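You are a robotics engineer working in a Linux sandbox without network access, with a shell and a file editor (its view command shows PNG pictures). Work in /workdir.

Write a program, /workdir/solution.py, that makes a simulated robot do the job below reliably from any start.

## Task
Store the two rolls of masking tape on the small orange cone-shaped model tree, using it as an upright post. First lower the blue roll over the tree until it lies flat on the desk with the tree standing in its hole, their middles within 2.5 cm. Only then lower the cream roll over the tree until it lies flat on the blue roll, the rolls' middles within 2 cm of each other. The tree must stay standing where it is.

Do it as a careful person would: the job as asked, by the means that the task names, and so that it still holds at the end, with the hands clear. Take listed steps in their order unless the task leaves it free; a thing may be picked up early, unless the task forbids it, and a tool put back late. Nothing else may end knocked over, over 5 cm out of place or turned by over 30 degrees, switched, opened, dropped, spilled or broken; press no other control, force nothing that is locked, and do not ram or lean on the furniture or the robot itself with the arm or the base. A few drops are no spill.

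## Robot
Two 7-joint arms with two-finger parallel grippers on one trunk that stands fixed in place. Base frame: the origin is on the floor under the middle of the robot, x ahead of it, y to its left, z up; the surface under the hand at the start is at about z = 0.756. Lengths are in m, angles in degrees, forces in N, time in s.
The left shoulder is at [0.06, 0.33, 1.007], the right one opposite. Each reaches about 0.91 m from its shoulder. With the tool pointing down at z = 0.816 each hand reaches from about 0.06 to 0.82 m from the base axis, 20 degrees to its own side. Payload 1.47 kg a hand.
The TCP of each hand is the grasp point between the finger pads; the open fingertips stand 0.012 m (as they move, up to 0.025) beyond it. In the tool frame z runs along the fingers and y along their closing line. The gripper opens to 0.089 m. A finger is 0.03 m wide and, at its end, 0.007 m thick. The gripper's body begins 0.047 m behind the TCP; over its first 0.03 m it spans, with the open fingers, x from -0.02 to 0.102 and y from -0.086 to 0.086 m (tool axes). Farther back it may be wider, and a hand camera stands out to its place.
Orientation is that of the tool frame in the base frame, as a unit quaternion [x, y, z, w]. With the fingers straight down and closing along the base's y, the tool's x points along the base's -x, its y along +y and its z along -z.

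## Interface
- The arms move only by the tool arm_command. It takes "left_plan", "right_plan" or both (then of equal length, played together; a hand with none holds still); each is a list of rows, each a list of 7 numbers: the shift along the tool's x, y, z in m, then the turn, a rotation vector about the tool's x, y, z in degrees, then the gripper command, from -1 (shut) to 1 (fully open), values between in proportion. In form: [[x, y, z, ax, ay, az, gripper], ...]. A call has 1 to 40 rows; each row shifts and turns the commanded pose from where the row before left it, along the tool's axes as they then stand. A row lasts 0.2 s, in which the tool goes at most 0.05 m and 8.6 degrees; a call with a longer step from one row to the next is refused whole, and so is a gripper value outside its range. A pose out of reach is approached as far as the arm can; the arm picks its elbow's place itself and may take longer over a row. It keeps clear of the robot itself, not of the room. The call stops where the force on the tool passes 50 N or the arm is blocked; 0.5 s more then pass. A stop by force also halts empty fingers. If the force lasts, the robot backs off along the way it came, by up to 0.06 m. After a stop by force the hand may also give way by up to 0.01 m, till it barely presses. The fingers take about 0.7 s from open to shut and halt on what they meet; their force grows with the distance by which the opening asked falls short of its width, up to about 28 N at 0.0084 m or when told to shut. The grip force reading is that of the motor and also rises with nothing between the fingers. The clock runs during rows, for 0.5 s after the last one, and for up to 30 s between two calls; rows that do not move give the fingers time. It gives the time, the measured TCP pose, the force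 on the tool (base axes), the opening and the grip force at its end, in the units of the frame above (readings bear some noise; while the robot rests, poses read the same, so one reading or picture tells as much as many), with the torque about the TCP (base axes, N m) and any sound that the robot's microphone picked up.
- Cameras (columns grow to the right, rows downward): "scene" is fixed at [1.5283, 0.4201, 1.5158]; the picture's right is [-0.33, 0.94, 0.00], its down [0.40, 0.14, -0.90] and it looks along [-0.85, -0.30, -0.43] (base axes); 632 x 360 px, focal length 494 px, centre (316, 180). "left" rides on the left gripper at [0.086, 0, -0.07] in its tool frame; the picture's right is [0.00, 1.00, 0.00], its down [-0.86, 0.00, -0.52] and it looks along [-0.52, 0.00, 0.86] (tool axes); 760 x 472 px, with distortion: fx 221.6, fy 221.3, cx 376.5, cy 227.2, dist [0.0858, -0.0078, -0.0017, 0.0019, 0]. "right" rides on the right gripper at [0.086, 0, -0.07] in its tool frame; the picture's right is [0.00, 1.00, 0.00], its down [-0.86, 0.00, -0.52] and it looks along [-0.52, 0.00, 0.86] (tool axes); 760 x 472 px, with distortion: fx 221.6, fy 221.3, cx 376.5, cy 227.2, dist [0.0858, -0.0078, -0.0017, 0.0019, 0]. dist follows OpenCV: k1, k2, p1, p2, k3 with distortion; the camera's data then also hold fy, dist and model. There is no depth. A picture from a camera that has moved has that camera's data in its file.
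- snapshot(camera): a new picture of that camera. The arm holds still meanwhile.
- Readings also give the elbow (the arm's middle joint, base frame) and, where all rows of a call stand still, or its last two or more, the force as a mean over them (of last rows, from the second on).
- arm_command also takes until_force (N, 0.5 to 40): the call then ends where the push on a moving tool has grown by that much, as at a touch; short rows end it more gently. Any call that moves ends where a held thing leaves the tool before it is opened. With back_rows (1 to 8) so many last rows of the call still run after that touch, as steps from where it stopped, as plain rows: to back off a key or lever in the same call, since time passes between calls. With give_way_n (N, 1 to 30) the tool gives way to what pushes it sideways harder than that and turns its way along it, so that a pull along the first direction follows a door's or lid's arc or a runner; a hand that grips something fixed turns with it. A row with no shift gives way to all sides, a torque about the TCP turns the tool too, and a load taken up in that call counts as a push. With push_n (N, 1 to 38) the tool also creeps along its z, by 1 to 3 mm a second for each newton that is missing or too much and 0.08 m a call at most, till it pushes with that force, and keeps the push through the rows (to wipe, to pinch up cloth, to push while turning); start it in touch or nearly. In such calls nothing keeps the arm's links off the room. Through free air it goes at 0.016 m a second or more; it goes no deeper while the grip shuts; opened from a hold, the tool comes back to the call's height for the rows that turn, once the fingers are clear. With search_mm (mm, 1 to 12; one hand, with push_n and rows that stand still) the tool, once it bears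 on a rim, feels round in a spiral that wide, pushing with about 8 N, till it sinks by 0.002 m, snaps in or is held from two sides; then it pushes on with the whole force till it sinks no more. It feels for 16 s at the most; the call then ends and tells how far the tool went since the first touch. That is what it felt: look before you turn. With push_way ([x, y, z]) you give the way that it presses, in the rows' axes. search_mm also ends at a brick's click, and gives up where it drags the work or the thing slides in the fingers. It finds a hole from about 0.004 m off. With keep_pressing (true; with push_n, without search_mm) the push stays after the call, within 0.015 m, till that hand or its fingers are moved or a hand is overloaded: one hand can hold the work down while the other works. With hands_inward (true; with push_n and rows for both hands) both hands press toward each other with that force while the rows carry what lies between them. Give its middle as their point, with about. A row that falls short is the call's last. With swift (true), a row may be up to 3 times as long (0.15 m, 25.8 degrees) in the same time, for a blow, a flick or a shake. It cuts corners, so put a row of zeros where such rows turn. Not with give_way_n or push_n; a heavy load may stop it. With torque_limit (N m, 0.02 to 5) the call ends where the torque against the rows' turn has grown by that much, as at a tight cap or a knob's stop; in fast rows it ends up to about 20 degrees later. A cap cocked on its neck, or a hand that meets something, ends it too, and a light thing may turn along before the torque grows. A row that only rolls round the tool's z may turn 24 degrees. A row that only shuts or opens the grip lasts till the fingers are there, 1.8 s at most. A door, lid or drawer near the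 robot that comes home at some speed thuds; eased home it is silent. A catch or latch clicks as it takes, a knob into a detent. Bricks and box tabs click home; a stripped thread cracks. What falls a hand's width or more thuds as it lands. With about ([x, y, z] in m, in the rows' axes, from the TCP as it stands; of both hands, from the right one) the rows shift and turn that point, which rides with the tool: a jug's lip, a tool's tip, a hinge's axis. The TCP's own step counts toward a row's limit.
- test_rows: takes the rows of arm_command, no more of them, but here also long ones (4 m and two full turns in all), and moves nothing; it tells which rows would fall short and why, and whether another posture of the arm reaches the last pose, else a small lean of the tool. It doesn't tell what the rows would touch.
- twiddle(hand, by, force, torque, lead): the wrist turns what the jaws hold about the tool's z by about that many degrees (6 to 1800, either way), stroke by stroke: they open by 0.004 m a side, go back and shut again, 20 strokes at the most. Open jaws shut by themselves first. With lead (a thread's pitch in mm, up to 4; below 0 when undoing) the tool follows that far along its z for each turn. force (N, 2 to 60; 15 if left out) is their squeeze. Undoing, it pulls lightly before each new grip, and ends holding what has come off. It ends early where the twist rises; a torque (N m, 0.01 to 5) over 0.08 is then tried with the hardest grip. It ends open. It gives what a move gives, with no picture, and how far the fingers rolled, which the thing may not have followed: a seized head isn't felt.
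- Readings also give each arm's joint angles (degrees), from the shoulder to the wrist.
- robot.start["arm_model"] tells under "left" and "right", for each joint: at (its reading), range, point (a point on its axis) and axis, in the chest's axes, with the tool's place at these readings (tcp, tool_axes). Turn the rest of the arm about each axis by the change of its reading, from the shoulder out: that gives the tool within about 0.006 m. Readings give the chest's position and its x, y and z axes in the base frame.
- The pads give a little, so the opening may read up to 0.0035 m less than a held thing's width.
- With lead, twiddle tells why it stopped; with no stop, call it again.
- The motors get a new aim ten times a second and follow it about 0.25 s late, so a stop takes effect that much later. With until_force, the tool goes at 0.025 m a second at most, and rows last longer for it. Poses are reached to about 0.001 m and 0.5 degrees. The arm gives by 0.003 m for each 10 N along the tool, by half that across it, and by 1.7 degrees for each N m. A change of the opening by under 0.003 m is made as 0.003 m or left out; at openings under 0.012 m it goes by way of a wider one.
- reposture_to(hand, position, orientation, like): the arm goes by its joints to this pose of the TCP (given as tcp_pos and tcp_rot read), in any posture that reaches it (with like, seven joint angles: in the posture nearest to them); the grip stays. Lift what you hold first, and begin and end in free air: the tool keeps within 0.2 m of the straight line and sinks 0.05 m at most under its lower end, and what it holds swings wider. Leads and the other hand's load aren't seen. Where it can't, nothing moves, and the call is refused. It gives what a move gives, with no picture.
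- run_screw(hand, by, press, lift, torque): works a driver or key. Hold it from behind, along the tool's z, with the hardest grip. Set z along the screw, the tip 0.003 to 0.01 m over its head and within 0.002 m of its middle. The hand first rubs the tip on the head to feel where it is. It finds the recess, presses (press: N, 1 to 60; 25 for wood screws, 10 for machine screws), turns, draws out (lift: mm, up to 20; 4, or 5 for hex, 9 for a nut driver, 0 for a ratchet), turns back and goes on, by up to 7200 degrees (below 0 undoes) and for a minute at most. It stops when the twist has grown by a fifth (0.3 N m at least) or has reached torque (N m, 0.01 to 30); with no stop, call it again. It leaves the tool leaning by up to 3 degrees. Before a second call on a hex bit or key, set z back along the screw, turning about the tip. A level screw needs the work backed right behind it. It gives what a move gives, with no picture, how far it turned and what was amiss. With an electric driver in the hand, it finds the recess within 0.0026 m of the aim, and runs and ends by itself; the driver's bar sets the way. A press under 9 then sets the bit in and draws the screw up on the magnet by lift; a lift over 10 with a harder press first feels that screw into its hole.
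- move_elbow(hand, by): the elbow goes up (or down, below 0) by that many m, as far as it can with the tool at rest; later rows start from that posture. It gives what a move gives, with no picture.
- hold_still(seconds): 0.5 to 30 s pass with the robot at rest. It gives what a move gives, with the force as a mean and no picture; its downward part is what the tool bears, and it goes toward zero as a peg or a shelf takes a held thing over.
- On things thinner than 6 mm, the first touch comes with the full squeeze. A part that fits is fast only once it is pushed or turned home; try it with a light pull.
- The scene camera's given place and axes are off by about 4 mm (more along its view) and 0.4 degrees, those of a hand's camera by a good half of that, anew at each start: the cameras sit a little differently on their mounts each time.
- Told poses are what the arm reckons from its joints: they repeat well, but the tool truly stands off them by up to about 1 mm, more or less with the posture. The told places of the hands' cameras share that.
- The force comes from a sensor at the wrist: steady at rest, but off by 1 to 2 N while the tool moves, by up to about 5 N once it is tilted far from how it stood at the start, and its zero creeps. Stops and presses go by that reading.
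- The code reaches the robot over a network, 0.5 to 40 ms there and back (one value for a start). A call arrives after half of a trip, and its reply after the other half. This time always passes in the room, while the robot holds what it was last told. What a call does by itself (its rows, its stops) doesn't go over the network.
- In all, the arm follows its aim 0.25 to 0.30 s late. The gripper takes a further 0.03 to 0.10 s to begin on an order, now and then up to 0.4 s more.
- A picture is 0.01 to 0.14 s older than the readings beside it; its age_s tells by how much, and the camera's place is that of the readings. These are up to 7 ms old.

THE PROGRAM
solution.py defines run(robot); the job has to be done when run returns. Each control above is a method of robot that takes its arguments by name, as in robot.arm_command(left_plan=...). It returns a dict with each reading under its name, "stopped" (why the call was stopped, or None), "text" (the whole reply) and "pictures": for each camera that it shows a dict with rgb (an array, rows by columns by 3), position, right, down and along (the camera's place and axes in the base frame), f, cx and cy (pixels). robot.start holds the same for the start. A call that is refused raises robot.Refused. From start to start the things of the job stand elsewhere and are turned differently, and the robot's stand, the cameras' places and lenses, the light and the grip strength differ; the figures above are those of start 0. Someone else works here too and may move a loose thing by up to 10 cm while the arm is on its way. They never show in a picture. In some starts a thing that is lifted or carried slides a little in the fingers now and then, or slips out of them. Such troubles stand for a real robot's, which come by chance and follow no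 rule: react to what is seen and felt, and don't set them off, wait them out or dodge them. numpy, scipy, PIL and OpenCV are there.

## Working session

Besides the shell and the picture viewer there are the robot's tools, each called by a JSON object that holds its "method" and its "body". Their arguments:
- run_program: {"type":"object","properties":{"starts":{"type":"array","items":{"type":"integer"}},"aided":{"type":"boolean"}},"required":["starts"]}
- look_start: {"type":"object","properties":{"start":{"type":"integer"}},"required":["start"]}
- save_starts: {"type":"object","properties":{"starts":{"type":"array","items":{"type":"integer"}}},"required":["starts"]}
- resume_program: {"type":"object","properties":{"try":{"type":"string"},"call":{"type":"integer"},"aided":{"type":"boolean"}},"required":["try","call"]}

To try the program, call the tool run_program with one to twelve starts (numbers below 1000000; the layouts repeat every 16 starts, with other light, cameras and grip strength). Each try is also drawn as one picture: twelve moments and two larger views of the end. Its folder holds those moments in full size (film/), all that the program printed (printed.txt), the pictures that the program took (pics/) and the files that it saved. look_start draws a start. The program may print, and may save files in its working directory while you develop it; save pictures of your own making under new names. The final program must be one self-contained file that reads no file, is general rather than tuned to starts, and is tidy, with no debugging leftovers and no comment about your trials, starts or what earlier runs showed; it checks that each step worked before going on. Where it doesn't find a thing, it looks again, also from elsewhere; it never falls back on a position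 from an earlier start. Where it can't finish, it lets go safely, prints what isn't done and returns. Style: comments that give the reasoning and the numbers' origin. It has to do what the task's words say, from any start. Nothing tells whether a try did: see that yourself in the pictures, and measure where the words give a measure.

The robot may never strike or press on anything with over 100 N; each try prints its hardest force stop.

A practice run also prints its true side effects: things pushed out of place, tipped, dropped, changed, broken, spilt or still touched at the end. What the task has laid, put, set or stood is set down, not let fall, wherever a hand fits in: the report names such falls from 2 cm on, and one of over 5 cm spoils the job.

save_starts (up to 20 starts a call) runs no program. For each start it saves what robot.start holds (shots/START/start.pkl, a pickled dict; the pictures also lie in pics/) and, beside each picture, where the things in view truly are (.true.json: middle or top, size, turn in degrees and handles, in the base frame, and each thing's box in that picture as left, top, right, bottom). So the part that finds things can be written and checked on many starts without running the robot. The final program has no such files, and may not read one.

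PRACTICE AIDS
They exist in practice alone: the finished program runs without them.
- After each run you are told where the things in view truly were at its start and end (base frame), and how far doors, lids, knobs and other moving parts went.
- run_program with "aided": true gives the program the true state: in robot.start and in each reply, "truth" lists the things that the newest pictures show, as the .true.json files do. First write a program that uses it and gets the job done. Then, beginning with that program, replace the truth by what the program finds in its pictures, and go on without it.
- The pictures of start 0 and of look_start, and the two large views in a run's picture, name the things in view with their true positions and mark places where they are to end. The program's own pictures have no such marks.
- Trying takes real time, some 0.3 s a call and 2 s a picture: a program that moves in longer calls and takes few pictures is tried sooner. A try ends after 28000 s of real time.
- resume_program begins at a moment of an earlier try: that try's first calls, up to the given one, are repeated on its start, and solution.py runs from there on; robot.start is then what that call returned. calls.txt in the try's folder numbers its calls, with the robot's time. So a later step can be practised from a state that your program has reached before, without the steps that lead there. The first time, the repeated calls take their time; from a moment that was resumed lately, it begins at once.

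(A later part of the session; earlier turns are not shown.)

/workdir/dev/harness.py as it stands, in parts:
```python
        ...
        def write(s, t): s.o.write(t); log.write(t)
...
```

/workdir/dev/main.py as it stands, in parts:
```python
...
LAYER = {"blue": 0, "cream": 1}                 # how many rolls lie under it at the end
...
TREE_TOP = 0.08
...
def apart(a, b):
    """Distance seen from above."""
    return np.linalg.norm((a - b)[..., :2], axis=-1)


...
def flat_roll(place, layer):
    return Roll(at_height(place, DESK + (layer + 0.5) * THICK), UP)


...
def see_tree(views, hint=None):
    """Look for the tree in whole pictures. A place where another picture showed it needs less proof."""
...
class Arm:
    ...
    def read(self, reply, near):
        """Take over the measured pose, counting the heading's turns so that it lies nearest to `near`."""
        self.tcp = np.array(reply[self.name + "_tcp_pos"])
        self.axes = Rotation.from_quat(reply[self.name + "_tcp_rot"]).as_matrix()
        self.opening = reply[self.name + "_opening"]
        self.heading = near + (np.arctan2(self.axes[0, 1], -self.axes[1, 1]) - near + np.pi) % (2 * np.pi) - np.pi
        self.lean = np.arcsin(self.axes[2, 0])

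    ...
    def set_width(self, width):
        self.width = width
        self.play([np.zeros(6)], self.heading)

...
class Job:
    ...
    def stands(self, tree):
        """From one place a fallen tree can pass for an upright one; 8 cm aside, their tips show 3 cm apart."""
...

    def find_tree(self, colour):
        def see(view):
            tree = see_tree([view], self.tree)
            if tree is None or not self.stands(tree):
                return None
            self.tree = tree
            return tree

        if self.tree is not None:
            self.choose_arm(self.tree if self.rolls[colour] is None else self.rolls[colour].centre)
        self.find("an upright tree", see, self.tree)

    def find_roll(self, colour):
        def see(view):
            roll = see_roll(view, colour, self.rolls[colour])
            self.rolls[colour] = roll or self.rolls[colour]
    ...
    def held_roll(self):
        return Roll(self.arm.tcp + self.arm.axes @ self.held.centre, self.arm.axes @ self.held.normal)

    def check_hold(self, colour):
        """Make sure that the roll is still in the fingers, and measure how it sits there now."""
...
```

View /workdir/runs/019_start27/film.png

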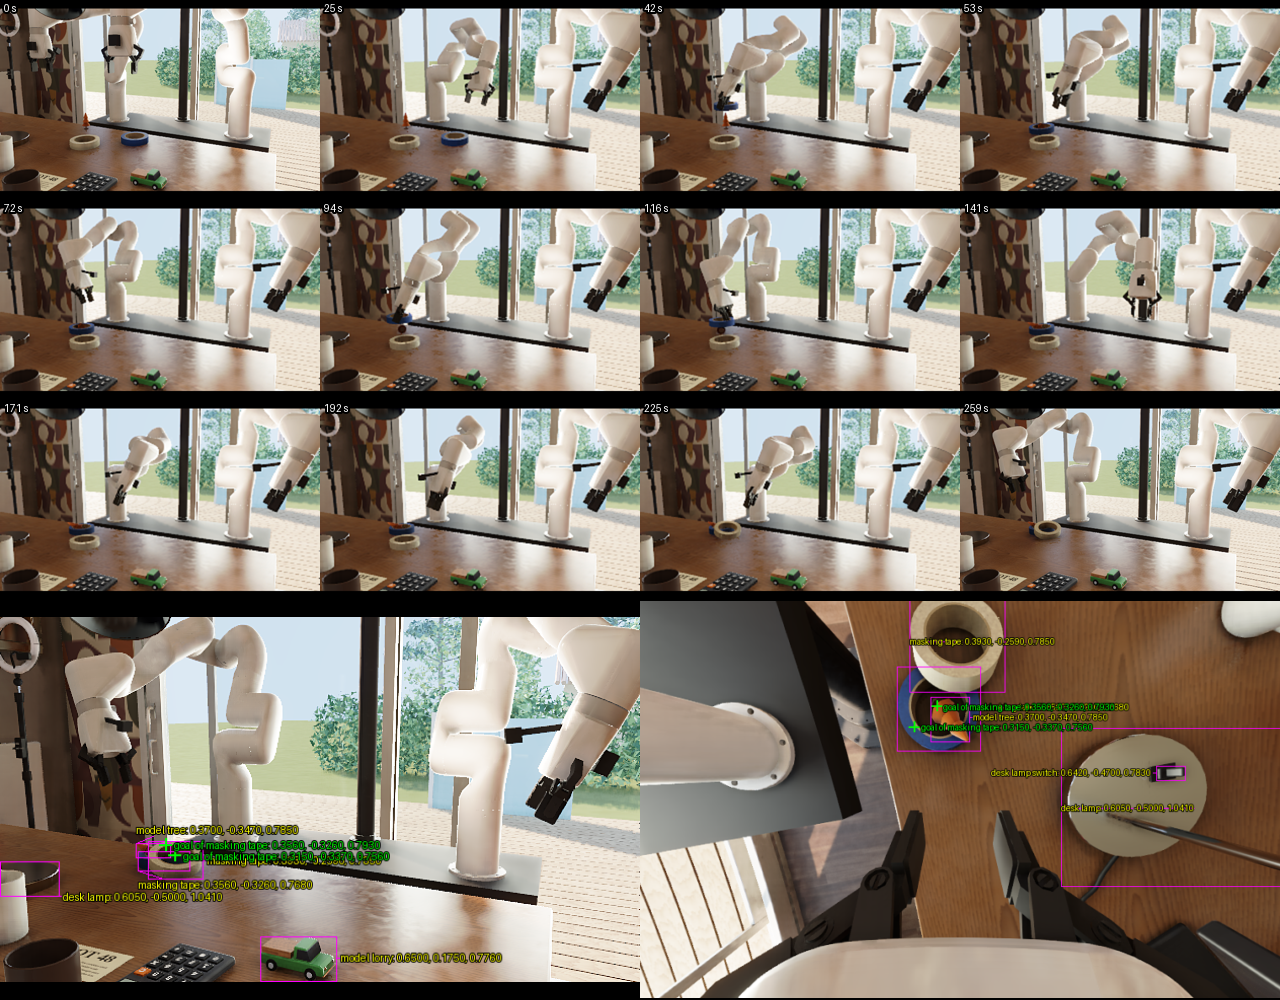

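```bash
cd /workdir; python3 - <<'E'
import glob,re,numpy as np
up=[];dn=[]
for d in sorted(glob.glob('/workdir/runs/*')):
    try: L=open(d+'/log.txt').read().replace('np.float64','').replace('array','').splitlines()
    except FileNotFoundError: continue
    seq=[]
    for i,l in enumerate(L):
        if re.match(r'  snap \d+ stands',l):
            tilt=l.split()[-1]
            if tilt=='None': continue
            prev=[x for x in L[max(0,i-6):i] if 'fit_tree' in x][-1]
            a=eval(prev.split('fit_tree')[1]); b=eval(L[i+1].split('fit_tree')[1])
            dist=np.nan if b[0] is None else 1000*np.hypot(a[0][0]-b[0][0],a[0][1]-b[0][1])
            (up if float(tilt)<5 else dn).append((dist,a[2][0],b[2][0]))
            if float(tilt)>=5: seq.append('-' if not dist<5 else f'P({dist:.1f},{a[2][0]},{b[2][0]})')
            elif not dist<3.5: print('upright, loose:',d[-14:],round(dist,1),a[2],b[2])
    if seq: print(d[-14:],' '.join(seq))
up=np.array(up); print('upright',len(up),'dist pct',np.nanpercentile(up[:,0],[50,90,99,100]).round(1),'nan',np.isnan(up[:,0]).sum(),'min score pct',np.percentile(up[:,1:].min(1),[0,1,5,50]).round(2))
print('fallen',len(dn))
E
cat > dev/inject2.py <<'E'


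# ======== practice fault injection (not part of the final program): let go of each roll once with the tip in its hole
_run2 = run
def run(robot):
    centre = Job.centre_on_tree; done = []
    def centre2(self, colour, side, view):
        centre(self, colour, side, view)
        fall = self.held_roll().centre[2] - flat_roll(self.tree, LAYER[colour]).centre[2]
        if colour not in done and fall < (0.07 if self.arm.name == 'left' else 0.045):
            done.append(colour)
            print('INJECTED drop of', colour, 'from', round(fall, 3))
            self.arm.set_width(self.arm.opening + 0.012)
            self.check_hold(colour)
    Job.centre_on_tree = centre2
    _run2(robot)
E
cat dev/main.py dev/harness.py dev/inject2.py > solution.py
```

```text
ns/012_start17 - - - P(3.1,0.95,0.96) - P(4.7,0.89,0.89) - - P(3.7,0.94,0.98) - - P(1.0,0.93,0.85) - - P(4.8,0.93,0.9) - - - -
ns/012_start22 - P(3.7,0.87,0.93) - P(0.6,0.8,0.9) - - P(2.5,0.86,0.92)
upright, loose: ns/015_start25 3.8 [1.0] [0.99]
ns/019_start17 - - - - -
ns/019_start22 - P(2.9,0.79,0.83) - - - - -
ns/019_start26 - - P(3.4,0.88,0.86) -
ns/019_start27 - P(4.6,0.84,0.91) - - P(2.4,0.82,0.86) - - - P(1.0,0.84,0.97) - P(4.6,0.96,0.89) - - - P(4.3,0.97,0.92) - - - - -
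upright 93 dist pct [0.9 1.9 3.3 3.8] nan 0 min score pct [0.81 0.86 0.97 1.  ]
fallen 62
```

{"method": "run_program", "body": {"starts": [22,26,27], "aided": true}}

```text
start 22: the program ran to its end; ended at 171 s after 141 calls; force stops 0; side effects: none; picture: runs/020_start22/film.png
truly, at the start (base frame, m): masking tape middle [0.436, 0.385, 0.768], turned 50.0 degrees; desk window side top [0.43, -0.01, 0.756], turned 90.0 degrees; masking tape middle [0.409, 0.031, 0.768], turned 167.0 degrees; model tree middle [0.474, 0.208, 0.796], turned 90.0 degrees; desk lamp arm middle [0.646, -0.134, 1.292], turned to 0.1 degrees (shut -15.0, open 35.0); calculator plus key middle [0.752, 0.062, 0.771], slid to -0.0 (shut 0.0, open 0.002); calculator equals key middle [0.752, 0.084, 0.771], slid to -0.0 (shut 0.0, open 0.002); calculator point key middle [0.752, 0.106, 0.771], slid to -0.0 (shut 0.0, open 0.002); calculator zero key middle [0.752, 0.128, 0.771], slid to -0.0 (shut 0.0, open 0.002); model lorry middle [0.7, 0.431, 0.776], turned 90.0 degrees; calculator minus key middle [0.774, 0.062, 0.771], slid to -0.0 (shut 0.0, open 0.002); calculator three key middle [0.774, 0.084, 0.771], slid to -0.0 (shut 0.0, open 0.002); calculator two key middle [0.774, 0.106, 0.771], slid to -0.0 (shut 0.0, open 0.002); calculator one key middle [0.774, 0.128, 0.771], slid to -0.0 (shut 0.0, open 0.002); calculator times key middle [0.796, 0.062, 0.771], slid to -0.0 (shut 0.0, open 0.002); calculator six key middle [0.796, 0.084, 0.771], slid to -0.0 (shut 0.0, open 0.002)
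truly, at the end (base frame, m): masking tape middle [0.466, 0.22, 0.768], turned 29.0 degrees; desk window side top [0.43, -0.01, 0.756], turned 90.0 degrees; masking tape middle [0.467, 0.219, 0.793], turned 169.0 degrees; model tree middle [0.466, 0.211, 0.796], turned 89.0 degrees; computer power button middle [0.642, -0.574, 0.891], slid to -0.0 (shut 0.0, open 0.002); desk lamp middle [0.655, -0.45, 1.041], turned 90.0 degrees; desk lamp switch middle [0.692, -0.42, 0.783], turned to -0.0 degrees (shut 0.0, open 40.0); model lorry middle [0.7, 0.431, 0.776], turned 90.0 degrees
truly, parts that move: desk lamp arm turns from -15 (shut) to 35 (open) degrees: 0.1 at the start, 0.1 to 0.1 on the way, 0.1 at the end; calculator plus key slides from 0 (shut) to 2 (open) mm: -0 at the start, -0 to -0 on the way, -0 at the end; calculator equals key slides from 0 (shut) to 2 (open) mm: -0 at the start, -0 to -0 on the way, -0 at the end; calculator point key slides from 0 (shut) to 2 (open) mm: -0 at the start, -0 to -0 on the way, -0 at the end; calculator zero key slides from 0 (shut) to 2 (open) mm: -0 at the start, -0 to -0 on the way, -0 at the end; calculator minus key slides from 0 (shut) to 2 (open) mm: -0 at the start, -0 to -0 on the way, -0 at the end; calculator three key slides from 0 (shut) to 2 (open) mm: -0 at the start, -0 to -0 on the way, -0 at the end; calculator two key slides from 0 (shut) to 2 (open) mm: -0 at the start, -0 to -0 on the way, -0 at the end
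blue roll: it has moved
INJECTED drop of blue from 0.054
blue roll: it isn't in the fingers
The blue roll lies flat round the tree, within 13 mm of the tree's middle.
The blue roll lies flat round the tree, within 9 mm of the tree's middle.
INJECTED drop of cream from 0.032
cream roll: it isn't in the fingers
The cream roll lies flat round the tree, within 10 mm of the blue roll's middle.
The cream roll lies flat round the tree, within 10 mm of the blue roll's middle.
Both rolls are stored on the tree.

start 26: the program ran to its end; ended at 162 s after 133 calls; force stops 0; side effects: none; picture: runs/020_start26/film.png
truly, at the start (base frame, m): masking tape middle [0.488, 0.315, 0.768], turned 178.0 degrees; desk window side top [0.38, -0.01, 0.756], turned 90.0 degrees; masking tape middle [0.343, -0.107, 0.768], turned 137.0 degrees; model tree middle [0.385, 0.104, 0.796], turned 90.0 degrees; model lorry middle [0.65, 0.492, 0.776], turned 90.0 degrees; calculator plus key middle [0.702, 0.062, 0.771], slid to -0.0 (shut 0.0, open 0.002); calculator equals key middle [0.702, 0.084, 0.771], slid to -0.0 (shut 0.0, open 0.002); calculator minus key middle [0.724, 0.062, 0.771], slid to -0.0 (shut 0.0, open 0.002); mug middle [0.77, -0.25, 0.803], turned -70.0 degrees; index card middle [0.765, -0.06, 0.757], turned 94.0 degrees; calculator point key middle [0.702, 0.106, 0.771], slid to -0.0 (shut 0.0, open 0.002); calculator three key middle [0.724, 0.084, 0.771], slid to -0.0 (shut 0.0, open 0.002); calculator times key middle [0.746, 0.062, 0.771], slid to -0.0 (shut 0.0, open 0.002); calculator zero key middle [0.702, 0.128, 0.771], slid to -0.0 (shut 0.0, open 0.002); calculator two key middle [0.724, 0.106, 0.771], slid to -0.0 (shut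 0.0, open 0.002); calculator six key middle [0.746, 0.084, 0.771], slid to -0.0 (shut 0.0, open 0.002)
truly, at the end (base frame, m): masking tape middle [0.379, 0.113, 0.768], turned -169.0 degrees; desk window side top [0.38, -0.01, 0.756], turned 90.0 degrees; masking tape middle [0.372, 0.105, 0.793], turned 153.0 degrees; model tree middle [0.383, 0.105, 0.796], turned 95.0 degrees; desk lamp middle [0.605, -0.45, 1.041], turned 90.0 degrees; desk lamp switch middle [0.642, -0.42, 0.783], turned to -0.0 degrees (shut 0.0, open 40.0)
truly, parts that move: calculator plus key slides from 0 (shut) to 2 (open) mm: -0 at the start, -0 to -0 on the way, -0 at the end; calculator equals key slides from 0 (shut) to 2 (open) mm: -0 at the start, -0 to -0 on the way, -0 at the end; calculator minus key slides from 0 (shut) to 2 (open) mm: -0 at the start, -0 to -0 on the way, -0 at the end; calculator point key slides from 0 (shut) to 2 (open) mm: -0 at the start, -0 to -0 on the way, -0 at the end; calculator three key slides from 0 (shut) to 2 (open) mm: -0 at the start, -0 to -0 on the way, -0 at the end; calculator times key slides from 0 (shut) to 2 (open) mm: -0 at the start, -0 to -0 on the way, -0 at the end; calculator zero key slides from 0 (shut) to 2 (open) mm: -0 at the start, -0 to -0 on the way, -0 at the end; calculator two key slides from 0 (shut) to 2 (open) mm: -0 at the start, -0 to -0 on the way, -0 at the end
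INJECTED drop of blue from 0.055
blue roll: it isn't in the fingers
The blue roll lies flat round the tree, within 19 mm of the tree's middle.
The blue roll lies flat round the tree, within 10 mm of the tree's middle.
INJECTED drop of cream from 0.031
cream roll: it isn't in the fingers
The cream roll lies flat round the tree, within 10 mm of the blue roll's middle.
The cream roll lies flat round the tree, within 10 mm of the blue roll's middle.
Both rolls are stored on the tree.

start 27: the program ran to its end; ended at 178 s after 143 calls; force stops 0; side effects: none; picture: runs/020_start27/film.png
truly, at the start (base frame, m): masking tape middle [0.366, -0.037, 0.768], turned 177.0 degrees; desk window side top [0.38, -0.06, 0.756], turned 90.0 degrees; masking tape middle [0.487, -0.192, 0.768], turned 33.0 degrees; model tree middle [0.315, -0.336, 0.796], turned 90.0 degrees; desk lamp middle [0.605, -0.5, 1.041], turned 90.0 degrees; desk lamp arm middle [0.596, -0.184, 1.292], turned to 0.1 degrees (shut -15.0, open 35.0); desk lamp switch middle [0.642, -0.47, 0.783], turned to -0.0 degrees (shut 0.0, open 40.0); calculator plus key middle [0.702, 0.012, 0.771], slid to -0.0 (shut 0.0, open 0.002); calculator equals key middle [0.702, 0.034, 0.771], slid to -0.0 (shut 0.0, open 0.002); calculator point key middle [0.702, 0.056, 0.771], slid to -0.0 (shut 0.0, open 0.002); calculator zero key middle [0.702, 0.078, 0.771], slid to -0.0 (shut 0.0, open 0.002); calculator minus key middle [0.724, 0.012, 0.771], slid to -0.0 (shut 0.0, open 0.002); calculator three key middle [0.724, 0.034, 0.771], slid to -0.0 (shut 0.0, open 0.002); model lorry middle [0.65, 0.175, 0.776], turned 90.0 degrees; calculator two key middle [0.724, 0.056, 0.771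], slid to -0.0 (shut 0.0, open 0.002); calculator one key middle [0.724, 0.078, 0.771], slid to -0.0 (shut 0.0, open 0.002)
truly, at the end (base frame, m): masking tape middle [0.321, -0.33, 0.768], turned 135.0 degrees; desk window side top [0.38, -0.06, 0.756], turned 90.0 degrees; masking tape middle [0.322, -0.329, 0.793], turned -21.0 degrees; model tree middle [0.315, -0.336, 0.796], turned 90.0 degrees; desk lamp middle [0.605, -0.5, 1.041], turned 90.0 degrees; desk lamp switch middle [0.642, -0.47, 0.783], turned to -0.0 degrees (shut 0.0, open 40.0); model lorry middle [0.65, 0.175, 0.776], turned 90.0 degrees
truly, parts that move: desk lamp arm turns from -15 (shut) to 35 (open) degrees: 0.1 at the start, 0.1 to 0.1 on the way, 0.1 at the end; desk lamp switch turns from 0 (shut) to 40 (open) degrees: -0 at the start, -0 to -0 on the way, -0 at the end; calculator plus key slides from 0 (shut) to 2 (open) mm: -0 at the start, -0 to -0 on the way, -0 at the end; calculator equals key slides from 0 (shut) to 2 (open) mm: -0 at the start, -0 to -0 on the way, -0 at the end; calculator point key slides from 0 (shut) to 2 (open) mm: -0 at the start, -0 to -0 on the way, -0 at the end; calculator zero key slides from 0 (shut) to 2 (open) mm: -0 at the start, -0 to -0 on the way, -0 at the end; calculator minus key slides from 0 (shut) to 2 (open) mm: -0 at the start, -0 to -0 on the way, -0 at the end; calculator three key slides from 0 (shut) to 2 (open) mm: -0 at the start, -0 to -0 on the way, -0 at the end
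INJECTED drop of blue from 0.025
blue roll: it isn't in the fingers
The blue roll lies flat round the tree, within 15 mm of the tree's middle.
The blue roll lies flat round the tree, within 10 mm of the tree's middle.
cream roll: it has moved
INJECTED drop of cream from 0.029
cream roll: it isn't in the fingers
The cream roll lies flat round the tree, within 10 mm of the blue roll's middle.
The cream roll lies flat round the tree, within 10 mm of the blue roll's middle.
Both rolls are stored on the tree.
```

```bash
cd /workdir; cp dev/main_v2.py solution.py; for d in runs/020_*; do echo "== $d"; grep -v "^t=\|^    \|^  snap" $d/log.txt | cut -c1-90; done
```

```text
== runs/020_start22
  GRIP blue left 1 75 0.046 clutter 0.15 gap 0.11
blue roll: it has moved
  GRIP blue left 1 45 0.046 clutter 0.02 gap 0.075
INJECTED drop of blue from 0.054
blue roll: it isn't in the fingers
The blue roll lies flat round the tree, within 13 mm of the tree's middle.
  GRIP blue left 1 -30 0.036 clutter 0.1 gap 0.005
  GRIP blue left 1 -30 0.036 clutter 0.1 gap 0.005
The blue roll lies flat round the tree, within 9 mm of the tree's middle.
  GRIP cream left 1 30 0.046 clutter 0.07 gap 0.078
INJECTED drop of cream from 0.032
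cream roll: it isn't in the fingers
The cream roll lies flat round the tree, within 10 mm of the blue roll's middle.
  GRIP cream left 1 15 0.036 clutter 0.09 gap 0.008
  GRIP cream left 1 15 0.036 clutter 0.09 gap 0.008
The cream roll lies flat round the tree, within 10 mm of the blue roll's middle.
Both rolls are stored on the tree.
== runs/020_start26
  GRIP blue left 1 45 0.046 clutter 0.03 gap 0.158
INJECTED drop of blue from 0.055
blue roll: it isn't in the fingers
The blue roll lies flat round the tree, within 19 mm of the tree's middle.
  GRIP blue left -1 -105 0.036 clutter 0.23 gap 0.009
  GRIP blue left -1 -105 0.036 clutter 0.23 gap 0.009
The blue roll lies flat round the tree, within 10 mm of the tree's middle.
  GRIP cream left 1 15 0.046 clutter 0.09 gap 0.078
INJECTED drop of cream from 0.031
cream roll: it isn't in the fingers
The cream roll lies flat round the tree, within 10 mm of the blue roll's middle.
  GRIP cream left 1 45 0.046 clutter 0.12 gap 0.009
  GRIP cream left 1 45 0.046 clutter 0.12 gap 0.009
The cream roll lies flat round the tree, within 10 mm of the blue roll's middle.
Both rolls are stored on the tree.
== runs/020_start27
  GRIP blue right 1 -15 0.046 clutter 0.02 gap 0.251
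INJECTED drop of blue from 0.025
blue roll: it isn't in the fingers
The blue roll lies flat round the tree, within 15 mm of the tree's middle.
  GRIP blue right 1 -75 0.036 clutter 0.03 gap 0.007
  GRIP blue right 1 -75 0.036 clutter 0.03 gap 0.007
The blue roll lies flat round the tree, within 10 mm of the tree's middle.
  GRIP cream right 1 -15 0.046 clutter 0.01 gap 0.158
cream roll: it has moved
  GRIP cream right 1 -15 0.046 clutter 0.01 gap 0.127
INJECTED drop of cream from 0.029
cream roll: it isn't in the fingers
The cream roll lies flat round the tree, within 10 mm of the blue roll's middle.
  GRIP cream right 1 -75 0.036 clutter 0.05 gap 0.011
  GRIP cream right 1 -75 0.036 clutter 0.05 gap 0.011
The cream roll lies flat round the tree, within 10 mm of the blue roll's middle.
Both rolls are stored on the tree.
```

```bash
cd /workdir; python3 - <<'E'
p='dev/main.py'; s=open(p).read()
a='''    def find_tree(self, colour):
        def see(view):
            tree = see_tree([view], self.tree)
            if tree is None or not self.stands(tree):
                return None
            self.tree = tree
            return tree
'''
b='''    def find_tree(self, colour):
        checks = []

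        def see(view):
            tree = see_tree([view], self.tree)
            if tree is None:
                return None
            # A fallen tree may pass the check from a few places, so the passes must outnumber the failures.
            checks.append((tree, self.stands(tree)))
            passes = [passed for place, passed in checks if apart(place, tree) < TREE_TOP]
            if not passes[-1] or np.mean(passes) <= 0.5:
                return None
            self.tree = tree
            return tree
'''
assert s.count(a)==1
open(p,'w').write(s.replace(a,b))
E
sed "s/fall < (0.07 if self.arm.name == 'left' else 0.045)/fall < 1/" dev/inject2.py > dev/inject3.py; cat dev/main.py dev/harness.py dev/inject3.py > solution.py
```

```text
(no output)
```

{"method": "run_program", "body": {"starts": [27,23], "aided": true}}

```text
start 27: the program ran to its end; ended at 83 s after 57 calls; force stops 0; side effects: village tipped; village was pushed out of place; picture: runs/021_start27/film.png
truly, at the start (base frame, m): masking tape middle [0.366, -0.037, 0.768], turned 177.0 degrees; desk window side top [0.38, -0.06, 0.756], turned 90.0 degrees; masking tape middle [0.487, -0.192, 0.768], turned 33.0 degrees; model tree middle [0.315, -0.336, 0.796], turned 90.0 degrees; desk lamp middle [0.605, -0.5, 1.041], turned 90.0 degrees; desk lamp arm middle [0.596, -0.184, 1.292], turned to 0.1 degrees (shut -15.0, open 35.0); desk lamp switch middle [0.642, -0.47, 0.783], turned to -0.0 degrees (shut 0.0, open 40.0); calculator plus key middle [0.702, 0.012, 0.771], slid to -0.0 (shut 0.0, open 0.002); calculator equals key middle [0.702, 0.034, 0.771], slid to -0.0 (shut 0.0, open 0.002); calculator point key middle [0.702, 0.056, 0.771], slid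 to -0.0 (shut 0.0, open 0.002); calculator zero key middle [0.702, 0.078, 0.771], slid to -0.0 (shut 0.0, open 0.002); calculator minus key middle [0.724, 0.012, 0.771], slid to -0.0 (shut 0.0, open 0.002); calculator three key middle [0.724, 0.034, 0.771], slid to -0.0 (shut 0.0, open 0.002); model lorry middle [0.65, 0.175, 0.776], turned 90.0 degrees; calculator two key middle [0.724, 0.056, 0.771], slid to -0.0 (shut 0.0, open 0.002); calculator one key middle [0.724, 0.078, 0.771], slid to -0.0 (shut 0.0, open 0.002)
truly, at the end (base frame, m): masking tape middle [0.374, -0.33, 0.768], turned 113.0 degrees; desk window side top [0.38, -0.06, 0.756], turned 90.0 degrees; masking tape middle [0.487, -0.192, 0.768], turned 33.0 degrees; model tree middle [0.379, -0.333, 0.778], turned -167.0 degrees; desk lamp middle [0.605, -0.5, 1.041], turned 90.0 degrees; desk lamp switch middle [0.642, -0.47, 0.783], turned to -0.0 degrees (shut 0.0, open 40.0); model lorry middle [0.65, 0.175, 0.776], turned 90.0 degrees
truly, parts that move: desk lamp arm turns from -15 (shut) to 35 (open) degrees: 0.1 at the start, 0.1 to 0.1 on the way, 0.1 at the end; desk lamp switch turns from 0 (shut) to 40 (open) degrees: -0 at the start, -0 to -0 on the way, -0 at the end; calculator plus key slides from 0 (shut) to 2 (open) mm: -0 at the start, -0 to -0 on the way, -0 at the end; calculator equals key slides from 0 (shut) to 2 (open) mm: -0 at the start, -0 to -0 on the way, -0 at the end; calculator point key slides from 0 (shut) to 2 (open) mm: -0 at the start, -0 to -0 on the way, -0 at the end; calculator zero key slides from 0 (shut) to 2 (open) mm: -0 at the start, -0 to -0 on the way, -0 at the end; calculator minus key slides from 0 (shut) to 2 (open) mm: -0 at the start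, -0 to -0 on the way, -0 at the end; calculator three key slides from 0 (shut) to 2 (open) mm: -0 at the start, -0 to -0 on the way, -0 at the end
INJECTED drop of blue from 0.102
blue roll: it isn't in the fingers
Can't go on: an upright tree is nowhere to be seen.
Not done: storing the blue and the cream roll.

start 23: the program ran to its end; ended at 165 s after 135 calls; force stops 0; side effects: parcel tape was dropped, not set down; masking tape was dropped, not set down; picture: runs/021_start23/film.png
truly, at the start (base frame, m): masking tape middle [0.474, 0.339, 0.768], turned 61.0 degrees; desk window side top [0.38, -0.01, 0.756], turned 90.0 degrees; masking tape middle [0.489, -0.033, 0.768], turned 123.0 degrees; model tree middle [0.412, 0.199, 0.796], turned 90.0 degrees; desk lamp arm middle [0.596, -0.134, 1.292], turned to 0.1 degrees (shut -15.0, open 35.0); model lorry middle [0.65, 0.484, 0.776], turned 90.0 degrees; calculator plus key middle [0.702, 0.062, 0.771], slid to -0.0 (shut 0.0, open 0.002); calculator equals key middle [0.702, 0.084, 0.771], slid to -0.0 (shut 0.0, open 0.002); calculator point key middle [0.702, 0.106, 0.771], slid to -0.0 (shut 0.0, open 0.002); calculator minus key middle [0.724, 0.062, 0.771], slid to -0.0 (shut 0.0, open 0.002); calculator three key middle [0.724, 0.084, 0.771], slid to -0.0 (shut 0.0, open 0.002); calculator zero key middle [0.702, 0.128, 0.771], slid to -0.0 (shut 0.0, open 0.002); calculator two key middle [0.724, 0.106, 0.771], slid to -0.0 (shut 0.0, open 0.002); calculator times key middle [0.746, 0.062, 0.771], slid to -0.0 (shut 0.0, open 0.002); calculator six key middle [0.746, 0.084, 0.771], slid to -0.0 (shut 0.0, open 0.002); calculator one key middle [0.724, 0.128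, 0.771], slid to -0.0 (shut 0.0, open 0.002)
truly, at the end (base frame, m): masking tape middle [0.39, 0.201, 0.768], turned 81.0 degrees; desk window side top [0.38, -0.01, 0.756], turned 90.0 degrees; masking tape middle [0.386, 0.203, 0.793], turned 149.0 degrees; model tree middle [0.4, 0.203, 0.796], turned 62.0 degrees; computer power button middle [0.592, -0.574, 0.891], slid to -0.0 (shut 0.0, open 0.002); desk lamp middle [0.605, -0.45, 1.041], turned 90.0 degrees; desk lamp switch middle [0.642, -0.42, 0.783], turned to -0.0 degrees (shut 0.0, open 40.0); model lorry middle [0.65, 0.484, 0.776], turned 90.0 degrees
truly, parts that move: desk lamp arm turns from -15 (shut) to 35 (open) degrees: 0.1 at the start, 0.1 to 0.1 on the way, 0.1 at the end; calculator plus key slides from 0 (shut) to 2 (open) mm: -0 at the start, -0 to -0 on the way, -0 at the end; calculator equals key slides from 0 (shut) to 2 (open) mm: -0 at the start, -0 to -0 on the way, -0 at the end; calculator point key slides from 0 (shut) to 2 (open) mm: -0 at the start, -0 to -0 on the way, -0 at the end; calculator minus key slides from 0 (shut) to 2 (open) mm: -0 at the start, -0 to -0 on the way, -0 at the end; calculator three key slides from 0 (shut) to 2 (open) mm: -0 at the start, -0 to -0 on the way, -0 at the end; calculator zero key slides from 0 (shut) to 2 (open) mm: -0 at the start, -0 to -0 on the way, -0 at the end; calculator two key slides from 0 (shut) to 2 (open) mm: -0 at the start, -0 to -0 on the way, -0 at the end
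blue roll: it has moved
INJECTED drop of blue from 0.103
blue roll: it isn't in the fingers
The blue roll lies flat round the tree, within 10 mm of the tree's middle.
The blue roll lies flat round the tree, within 11 mm of the tree's middle.
INJECTED drop of cream from 0.076
cream roll: it isn't in the fingers
The cream roll lies flat round the tree, within 10 mm of the blue roll's middle.
The cream roll lies flat round the tree, within 10 mm of the blue roll's middle.
Both rolls are stored on the tree.
```

```bash
cd /workdir; cp dev/main.py solution.py; python3 -c "import ast;ast.parse(open('solution.py').read())"; echo "long lines: $(awk 'length>120' solution.py | wc -l)"; grep -n -i "truth\|open(\|pickle\|inject\|harness\|trial" solution.py; tail -12 solution.py
```

```text
long lines: 0
            arm.park()


def run(robot):
    job = Job(robot)
    for step in (job.run, job.finish):
        try:
            step()
        except (Setback, Stuck, robot.Refused) as problem:
            print(f"Can't go on: {problem}.")
    left = [colour for colour in LAYER if colour not in job.stored]
    print(f"Not done: storing the {' and the '.join(left)} roll." if left else "Both rolls are stored on the tree.")
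```

{"method": "run_program", "body": {"starts": [208,209,210,211,212,213,214,215]}}

```text
start 208: the program ran to its end; ended at 111 s after 78 calls; force stops 0; side effects: none; picture: runs/022_start208/film.png
truly, at the start (base frame, m): masking tape middle [0.368, 0.372, 0.768], turned -1.0 degrees; desk window side top [0.38, -0.01, 0.756], turned 90.0 degrees; masking tape middle [0.402, -0.36, 0.768], turned -82.0 degrees; model tree middle [0.379, -0.089, 0.796], turned 90.0 degrees; desk lamp arm middle [0.596, -0.134, 1.292], turned to 0.1 degrees (shut -15.0, open 35.0); desk lamp middle [0.605, -0.45, 1.041], turned 90.0 degrees; desk lamp switch middle [0.642, -0.42, 0.783], turned to -0.0 degrees (shut 0.0, open 40.0); mug middle [0.77, -0.25, 0.803], turned -70.0 degrees
truly, at the end (base frame, m): masking tape middle [0.371, -0.095, 0.768], turned -77.0 degrees; desk window side top [0.38, -0.01, 0.756], turned 90.0 degrees; masking tape middle [0.369, -0.09, 0.793], turned -39.0 degrees; model tree middle [0.379, -0.089, 0.796], turned 90.0 degrees; desk lamp middle [0.605, -0.45, 1.041], turned 90.0 degrees; desk lamp switch middle [0.642, -0.42, 0.783], turned to -0.0 degrees (shut 0.0, open 40.0); model lorry middle [0.65, 0.275, 0.776], turned 90.0 degrees
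truly, parts that move: desk lamp arm turns from -15 (shut) to 35 (open) degrees: 0.1 at the start, 0.1 to 0.1 on the way, 0.1 at the end; desk lamp switch turns from 0 (shut) to 40 (open) degrees: -0 at the start, -0 to -0 on the way, -0 at the end; calculator zero key slides from 0 (shut) to 2 (open) mm: -0 at the start, -0 to -0 on the way, -0 at the end; calculator point key slides from 0 (shut) to 2 (open) mm: -0 at the start, -0 to -0 on the way, -0 at the end; calculator equals key slides from 0 (shut) to 2 (open) mm: -0 at the start, -0 to -0 on the way, -0 at the end; calculator plus key slides from 0 (shut) to 2 (open) mm: -0 at the start, -0 to -0 on the way, -0 at the end; calculator one key slides from 0 (shut) to 2 (open) mm: -0 at the start, -0 to -0 on the way, -0 at the end; calculator two key slides from 0 (shut) to 2 (open) mm: -0 at the start, -0 to -0 on the way, -0 at the end
The blue roll lies flat round the tree, within 13 mm of the tree's middle.
The cream roll lies flat round the tree, within 10 mm of the blue roll's middle.
Both rolls are stored on the tree.

start 209: the program ran to its end; ended at 130 s after 107 calls; force stops 0; side effects: none; picture: runs/022_start209/film.png
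truly, at the start (base frame, m): masking tape middle [0.316, 0.182, 0.768], turned -46.0 degrees; desk window side top [0.38, -0.01, 0.756], turned 90.0 degrees; masking tape middle [0.413, -0.142, 0.768], turned 138.0 degrees; model tree middle [0.459, 0.107, 0.796], turned 90.0 degrees; desk lamp arm middle [0.596, -0.134, 1.292], turned to 0.1 degrees (shut -15.0, open 35.0)
truly, at the end (base frame, m): masking tape middle [0.452, 0.106, 0.768], turned -44.0 degrees; desk window side top [0.38, -0.01, 0.756], turned 90.0 degrees; masking tape middle [0.449, 0.107, 0.793], turned 133.0 degrees; model tree middle [0.459, 0.107, 0.796], turned 90.0 degrees; computer power button middle [0.592, -0.574, 0.891], slid to -0.0 (shut 0.0, open 0.002); desk lamp middle [0.605, -0.45, 1.041], turned 90.0 degrees; desk lamp switch middle [0.642, -0.42, 0.783], turned to -0.0 degrees (shut 0.0, open 40.0); model lorry middle [0.65, 0.479, 0.776], turned 90.0 degrees
truly, parts that move: desk lamp arm turns from -15 (shut) to 35 (open) degrees: 0.1 at the start, 0.1 to 0.1 on the way, 0.1 at the end; calculator zero key slides from 0 (shut) to 2 (open) mm: -0 at the start, -0 to -0 on the way, -0 at the end; calculator point key slides from 0 (shut) to 2 (open) mm: -0 at the start, -0 to -0 on the way, -0 at the end; calculator equals key slides from 0 (shut) to 2 (open) mm: -0 at the start, -0 to -0 on the way, -0 at the end; calculator one key slides from 0 (shut) to 2 (open) mm: -0 at the start, -0 to -0 on the way, -0 at the end; calculator plus key slides from 0 (shut) to 2 (open) mm: -0 at the start, -0 to -0 on the way, -0 at the end; calculator two key slides from 0 (shut) to 2 (open) mm: -0 at the start, -0 to -0 on the way, -0 at the end; calculator three key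 slides from 0 (shut) to 2 (open) mm: -0 at the start, -0 to -0 on the way, -0 at the end
blue roll: it has moved
The blue roll lies flat round the tree, within 10 mm of the tree's middle.
cream roll: it isn't in the fingers
The cream roll lies flat round the tree, within 10 mm of the blue roll's middle.
Both rolls are stored on the tree.

start 210: the program ran to its end; ended at 118 s after 88 calls; force stops 0; side effects: none; picture: runs/022_start210/film.png
truly, at the start (base frame, m): masking tape middle [0.372, 0.371, 0.768], turned -80.0 degrees; desk window side top [0.33, 0.04, 0.756], turned 90.0 degrees; masking tape middle [0.377, -0.006, 0.768], turned -118.0 degrees; model tree middle [0.284, 0.184, 0.796], turned 90.0 degrees; model lorry middle [0.6, 0.468, 0.776], turned 90.0 degrees; calculator plus key middle [0.652, 0.112, 0.771], slid to -0.0 (shut 0.0, open 0.002); calculator equals key middle [0.652, 0.134, 0.771], slid to -0.0 (shut 0.0, open 0.002); calculator point key middle [0.652, 0.156, 0.771], slid to -0.0 (shut 0.0, open 0.002); calculator minus key middle [0.674, 0.112, 0.771], slid to -0.0 (shut 0.0, open 0.002); calculator zero key middle [0.652, 0.178, 0.771], slid to -0.0 (shut 0.0, open 0.002); calculator three key middle [0.674, 0.134, 0.771], slid to -0.0 (shut 0.0, open 0.002); calculator two key middle [0.674, 0.156, 0.771], slid to -0.0 (shut 0.0, open 0.002); calculator times key middle [0.696, 0.112, 0.771], slid to -0.0 (shut 0.0, open 0.002); calculator one key middle [0.674, 0.178, 0.771], slid to -0.0 (shut 0.0, open 0.002); calculator six key middle [0.696, 0.134, 0.771], slid to -0.0 (shut 0.0, open 0.002); calculator five key middle [0.696, 0.156, 0.771], slid to -0.0 (shut 0.0, open 0.002)
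truly, at the end (base frame, m): masking tape middle [0.283, 0.174, 0.768], turned -98.0 degrees; desk window side top [0.33, 0.04, 0.756], turned 90.0 degrees; masking tape middle [0.28, 0.173, 0.793], turned -76.0 degrees; model tree middle [0.284, 0.184, 0.796], turned 90.0 degrees; computer power button middle [0.542, -0.524, 0.891], slid to -0.0 (shut 0.0, open 0.002); desk lamp middle [0.555, -0.4, 1.041], turned 90.0 degrees; model lorry middle [0.6, 0.468, 0.776], turned 90.0 degrees; desk lamp switch middle [0.592, -0.37, 0.783], turned to -0.0 degrees (shut 0.0, open 40.0); computer middle [0.613, -0.75, 0.983], turned 121.0 degrees; calculator zero key middle [0.652, 0.178, 0.771], slid to -0.0 (shut 0.0, open 0.002)
truly, parts that move: calculator plus key slides from 0 (shut) to 2 (open) mm: -0 at the start, -0 to -0 on the way, -0 at the end; calculator equals key slides from 0 (shut) to 2 (open) mm: -0 at the start, -0 to -0 on the way, -0 at the end; calculator point key slides from 0 (shut) to 2 (open) mm: -0 at the start, -0 to -0 on the way, -0 at the end; calculator minus key slides from 0 (shut) to 2 (open) mm: -0 at the start, -0 to -0 on the way, -0 at the end; calculator zero key slides from 0 (shut) to 2 (open) mm: -0 at the start, -0 to -0 on the way, -0 at the end; calculator three key slides from 0 (shut) to 2 (open) mm: -0 at the start, -0 to -0 on the way, -0 at the end; calculator two key slides from 0 (shut) to 2 (open) mm: -0 at the start, -0 to -0 on the way, -0 at the end; calculator times key slides from 0 (shut) to 2 (open) mm: -0 at the start, -0 to -0 on the way, -0 at the end
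The blue roll lies flat round the tree, within 11 mm of the tree's middle.
cream roll: it has moved
The cream roll lies flat round the tree, within 10 mm of the blue roll's middle.
Both rolls are stored on the tree.

start 211: the program ran to its end; ended at 119 s after 79 calls; force stops 0; side effects: none; picture: runs/022_start211/film.png
truly, at the start (base frame, m): masking tape middle [0.463, 0.249, 0.768], turned -99.0 degrees; desk window side top [0.43, -0.01, 0.756], turned 90.0 degrees; masking tape middle [0.557, -0.212, 0.768], turned -152.0 degrees; model tree middle [0.41, 0.06, 0.796], turned 90.0 degrees; desk lamp arm middle [0.646, -0.134, 1.292], turned to 0.1 degrees (shut -15.0, open 35.0)
truly, at the end (base frame, m): masking tape middle [0.401, 0.06, 0.768], turned -94.0 degrees; desk window side top [0.43, -0.01, 0.756], turned 90.0 degrees; masking tape middle [0.399, 0.062, 0.793], turned -154.0 degrees; model tree middle [0.41, 0.06, 0.796], turned 90.0 degrees; desk lamp middle [0.655, -0.45, 1.041], turned 90.0 degrees; desk lamp switch middle [0.692, -0.42, 0.783], turned to -0.0 degrees (shut 0.0, open 40.0); model lorry middle [0.7, 0.441, 0.776], turned 90.0 degrees
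truly, parts that move: desk lamp arm turns from -15 (shut) to 35 (open) degrees: 0.1 at the start, 0.1 to 0.1 on the way, 0.1 at the end; calculator zero key slides from 0 (shut) to 2 (open) mm: -0 at the start, -0 to -0 on the way, -0 at the end; calculator point key slides from 0 (shut) to 2 (open) mm: -0 at the start, -0 to -0 on the way, -0 at the end; calculator equals key slides from 0 (shut) to 2 (open) mm: -0 at the start, -0 to -0 on the way, -0 at the end; calculator plus key slides from 0 (shut) to 2 (open) mm: -0 at the start, -0 to -0 on the way, -0 at the end; desk lamp switch turns from 0 (shut) to 40 (open) degrees: -0 at the start, -0 to -0 on the way, -0 at the end; calculator one key slides from 0 (shut) to 2 (open) mm: -0 at the start, -0 to -0 on the way, -0 at the end; calculator two key slides from 0 (shut) to 2 (open) mm: -0 at the start, -0 to -0 on the way, -0 at the end
The blue roll lies flat round the tree, within 10 mm of the tree's middle.
The cream roll lies flat round the tree, within 10 mm of the blue roll's middle.
Both rolls are stored on the tree.

start 212: the program ran to its end; ended at 105 s after 80 calls; force stops 0; side effects: none; picture: runs/022_start212/film.png
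truly, at the start (base frame, m): masking tape middle [0.429, 0.373, 0.768], turned -84.0 degrees; desk window side top [0.38, -0.06, 0.756], turned 90.0 degrees; masking tape middle [0.419, -0.124, 0.768], turned 13.0 degrees; model tree middle [0.464, 0.015, 0.796], turned 90.0 degrees; model lorry middle [0.65, 0.412, 0.776], turned 90.0 degrees; calculator plus key middle [0.702, 0.012, 0.771], slid to -0.0 (shut 0.0, open 0.002); calculator equals key middle [0.702, 0.034, 0.771], slid to -0.0 (shut 0.0, open 0.002); calculator minus key middle [0.724, 0.012, 0.771], slid to -0.0 (shut 0.0, open 0.002); calculator point key middle [0.702, 0.056, 0.771], slid to -0.0 (shut 0.0, open 0.002); calculator three key middle [0.724, 0.034, 0.771], slid to -0.0 (shut 0.0, open 0.002); calculator zero key middle [0.702, 0.078, 0.771], slid to -0.0 (shut 0.0, open 0.002); calculator times key middle [0.746, 0.012, 0.771], slid to -0.0 (shut 0.0, open 0.002); calculator two key middle [0.724, 0.056, 0.771], slid to -0.0 (shut 0.0, open 0.002); calculator six key middle [0.746, 0.034, 0.771], slid to -0.0 (shut 0.0, open 0.002); calculator one key middle [0.724, 0.078, 0.771], slid to -0.0 (shut 0.0, open 0.002); calculator five key middle [0.746, 0.056, 0.771], slid to -0.0 (shut 0.0, open 0.002)
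truly, at the end (base frame, m): masking tape middle [0.454, 0.015, 0.768], turned -113.0 degrees; desk window side top [0.38, -0.06, 0.756], turned 90.0 degrees; masking tape middle [0.453, 0.017, 0.793], turned 14.0 degrees; model tree middle [0.464, 0.015, 0.796], turned 90.0 degrees; computer power button middle [0.592, -0.624, 0.891], slid to -0.0 (shut 0.0, open 0.002); desk lamp middle [0.605, -0.5, 1.041], turned 90.0 degrees; desk lamp switch middle [0.642, -0.47, 0.783], turned to -0.0 degrees (shut 0.0, open 40.0); model lorry middle [0.65, 0.412, 0.776], turned 90.0 degrees
truly, parts that move: calculator plus key slides from 0 (shut) to 2 (open) mm: -0 at the start, -0 to -0 on the way, -0 at the end; calculator equals key slides from 0 (shut) to 2 (open) mm: -0 at the start, -0 to -0 on the way, -0 at the end; calculator minus key slides from 0 (shut) to 2 (open) mm: -0 at the start, -0 to -0 on the way, -0 at the end; calculator point key slides from 0 (shut) to 2 (open) mm: -0 at the start, -0 to -0 on the way, -0 at the end; calculator three key slides from 0 (shut) to 2 (open) mm: -0 at the start, -0 to -0 on the way, -0 at the end; calculator zero key slides from 0 (shut) to 2 (open) mm: -0 at the start, -0 to -0 on the way, -0 at the end; calculator times key slides from 0 (shut) to 2 (open) mm: -0 at the start, -0 to -0 on the way, -0 at the end; calculator two key slides from 0 (shut) to 2 (open) mm: -0 at the start, -0 to -0 on the way, -0 at the end
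The blue roll lies flat round the tree, within 12 mm of the tree's middle.
The cream roll lies flat round the tree, within 10 mm of the blue roll's middle.
Both rolls are stored on the tree.

start 213: the program ran to its end; ended at 119 s after 80 calls; force stops 0; side effects: none; picture: runs/022_start213/film.png
truly, at the start (base frame, m): masking tape middle [0.56, 0.0, 0.768], turned -125.0 degrees; desk window side top [0.43, -0.01, 0.756], turned 90.0 degrees; masking tape middle [0.366, -0.329, 0.768], turned 119.0 degrees; model tree middle [0.387, 0.113, 0.796], turned 90.0 degrees; desk lamp arm middle [0.646, -0.134, 1.292], turned to 0.1 degrees (shut -15.0, open 35.0); model lorry middle [0.7, 0.229, 0.776], turned 90.0 degrees; calculator equals key middle [0.752, 0.084, 0.771], slid to -0.0 (shut 0.0, open 0.002); calculator point key middle [0.752, 0.106, 0.771], slid to -0.0 (shut 0.0, open 0.002); calculator plus key middle [0.752, 0.062, 0.771], slid to -0.0 (shut 0.0, open 0.002); calculator zero key middle [0.752, 0.128, 0.771], slid to -0.0 (shut 0.0, open 0.002); calculator three key middle [0.774, 0.084, 0.771], slid to -0.0 (shut 0.0, open 0.002); calculator two key middle [0.774, 0.106, 0.771], slid to -0.0 (shut 0.0, open 0.002); calculator minus key middle [0.774, 0.062, 0.771], slid to -0.0 (shut 0.0, open 0.002); calculator one key middle [0.774, 0.128, 0.771], slid to -0.0 (shut 0.0, open 0.002); calculator six key middle [0.796, 0.084, 0.771], slid to -0.0 (shut 0.0, open 0.002); calculator five key middle [0.796, 0.106, 0.771], slid to -0.0 (shut 0.0, open 0.002)
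truly, at the end (base frame, m): masking tape middle [0.378, 0.115, 0.768], turned -119.0 degrees; desk window side top [0.43, -0.01, 0.756], turned 90.0 degrees; masking tape middle [0.376, 0.113, 0.793], turned -164.0 degrees; model tree middle [0.387, 0.113, 0.796], turned 90.0 degrees; desk lamp middle [0.655, -0.45, 1.041], turned 90.0 degrees; desk lamp switch middle [0.692, -0.42, 0.783], turned to -0.0 degrees (shut 0.0, open 40.0)
truly, parts that move: desk lamp arm turns from -15 (shut) to 35 (open) degrees: 0.1 at the start, 0.1 to 0.1 on the way, 0.1 at the end; calculator equals key slides from 0 (shut) to 2 (open) mm: -0 at the start, -0 to -0 on the way, -0 at the end; calculator point key slides from 0 (shut) to 2 (open) mm: -0 at the start, -0 to -0 on the way, -0 at the end; calculator plus key slides from 0 (shut) to 2 (open) mm: -0 at the start, -0 to -0 on the way, -0 at the end; calculator zero key slides from 0 (shut) to 2 (open) mm: -0 at the start, -0 to -0 on the way, -0 at the end; calculator three key slides from 0 (shut) to 2 (open) mm: -0 at the start, -0 to -0 on the way, -0 at the end; calculator two key slides from 0 (shut) to 2 (open) mm: -0 at the start, -0 to -0 on the way, -0 at the end; calculator minus key slides from 0 (shut) to 2 (open) mm: -0 at the start, -0 to -0 on the way, -0 at the end
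The blue roll lies flat round the tree, within 10 mm of the tree's middle.
The cream roll lies flat round the tree, within 10 mm of the blue roll's middle.
Both rolls are stored on the tree.

start 214: the program ran to its end; ended at 104 s after 79 calls; force stops 0; side effects: none; picture: runs/022_start214/film.png
truly, at the start (base frame, m): masking tape middle [0.436, 0.385, 0.768], turned 50.0 degrees; desk window side top [0.43, -0.01, 0.756], turned 90.0 degrees; masking tape middle [0.409, 0.031, 0.768], turned 167.0 degrees; model tree middle [0.474, 0.208, 0.796], turned 90.0 degrees
truly, at the end (base frame, m): masking tape middle [0.465, 0.203, 0.768], turned 48.0 degrees; desk window side top [0.43, -0.01, 0.756], turned 90.0 degrees; masking tape middle [0.463, 0.203, 0.793], turned 166.0 degrees; model tree middle [0.474, 0.208, 0.796], turned 90.0 degrees; computer power button middle [0.642, -0.575, 0.891], slid to -0.0 (shut 0.0, open 0.002); desk lamp middle [0.655, -0.45, 1.041], turned 90.0 degrees; desk lamp switch middle [0.692, -0.42, 0.783], turned to -0.0 degrees (shut 0.0, open 40.0); model lorry middle [0.7, 0.431, 0.776], turned 90.0 degrees
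truly, parts that move: calculator plus key slides from 0 (shut) to 2 (open) mm: -0 at the start, -0 to -0 on the way, -0 at the end; calculator equals key slides from 0 (shut) to 2 (open) mm: -0 at the start, -0 to -0 on the way, -0 at the end; calculator point key slides from 0 (shut) to 2 (open) mm: -0 at the start, -0 to -0 on the way, -0 at the end; calculator zero key slides from 0 (shut) to 2 (open) mm: -0 at the start, -0 to -0 on the way, -0 at the end; computer power button slides from 0 (shut) to 2 (open) mm: -0 at the start, -0 to -0 on the way, -0 at the end; desk lamp switch turns from 0 (shut) to 40 (open) degrees: -0 at the start, -0 to -0 on the way, -0 at the end; calculator one key slides from 0 (shut) to 2 (open) mm: -0 at the start, -0 to -0 on the way, -0 at the end; calculator two key slides from 0 (shut) to 2 (open) mm: -0 at the start, -0 to -0 on the way, -0 at the end
The blue roll lies flat round the tree, within 11 mm of the tree's middle.
The cream roll lies flat round the tree, within 10 mm of the blue roll's middle.
Both rolls are stored on the tree.

start 215: the program ran to its end; ended at 116 s after 88 calls; force stops 0; side effects: none; picture: runs/022_start215/film.png
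truly, at the start (base frame, m): masking tape middle [0.474, 0.339, 0.768], turned 61.0 degrees; desk window side top [0.38, -0.01, 0.756], turned 90.0 degrees; masking tape middle [0.489, -0.033, 0.768], turned 123.0 degrees; model tree middle [0.412, 0.199, 0.796], turned 90.0 degrees; desk lamp arm middle [0.596, -0.134, 1.292], turned to 0.1 degrees (shut -15.0, open 35.0); model lorry middle [0.65, 0.484, 0.776], turned 90.0 degrees; calculator plus key middle [0.702, 0.062, 0.771], slid to -0.0 (shut 0.0, open 0.002); calculator zero key middle [0.702, 0.128, 0.771], slid to -0.0 (shut 0.0, open 0.002); calculator equals key middle [0.702, 0.084, 0.771], slid to -0.0 (shut 0.0, open 0.002)
truly, at the end (base frame, m): masking tape middle [0.41, 0.188, 0.768], turned 29.0 degrees; desk window side top [0.38, -0.01, 0.756], turned 90.0 degrees; masking tape middle [0.409, 0.187, 0.793], turned 136.0 degrees; model tree middle [0.412, 0.199, 0.796], turned 90.0 degrees; desk lamp middle [0.605, -0.45, 1.041], turned 90.0 degrees; desk lamp switch middle [0.642, -0.42, 0.783], turned to -0.0 degrees (shut 0.0, open 40.0); model lorry middle [0.65, 0.484, 0.776], turned 90.0 degrees
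truly, parts that move: desk lamp arm turns from -15 (shut) to 35 (open) degrees: 0.1 at the start, 0.1 to 0.1 on the way, 0.1 at the end; calculator plus key slides from 0 (shut) to 2 (open) mm: -0 at the start, -0 to -0 on the way, -0 at the end; calculator zero key slides from 0 (shut) to 2 (open) mm: -0 at the start, -0 to -0 on the way, -0 at the end; calculator equals key slides from 0 (shut) to 2 (open) mm: -0 at the start, -0 to -0 on the way, -0 at the end; calculator point key slides from 0 (shut) to 2 (open) mm: -0 at the start, -0 to -0 on the way, -0 at the end; calculator minus key slides from 0 (shut) to 2 (open) mm: -0 at the start, -0 to -0 on the way, -0 at the end; calculator three key slides from 0 (shut) to 2 (open) mm: -0 at the start, -0 to -0 on the way, -0 at the end; calculator two key slides from 0 (shut) to 2 (open) mm: -0 at the start, -0 to -0 on the way, -0 at the end
blue roll: it has moved
The blue roll lies flat round the tree, within 12 mm of the tree's middle.
The cream roll lies flat round the tree, within 10 mm of the blue roll's middle.
Both rolls are stored on the tree.
```

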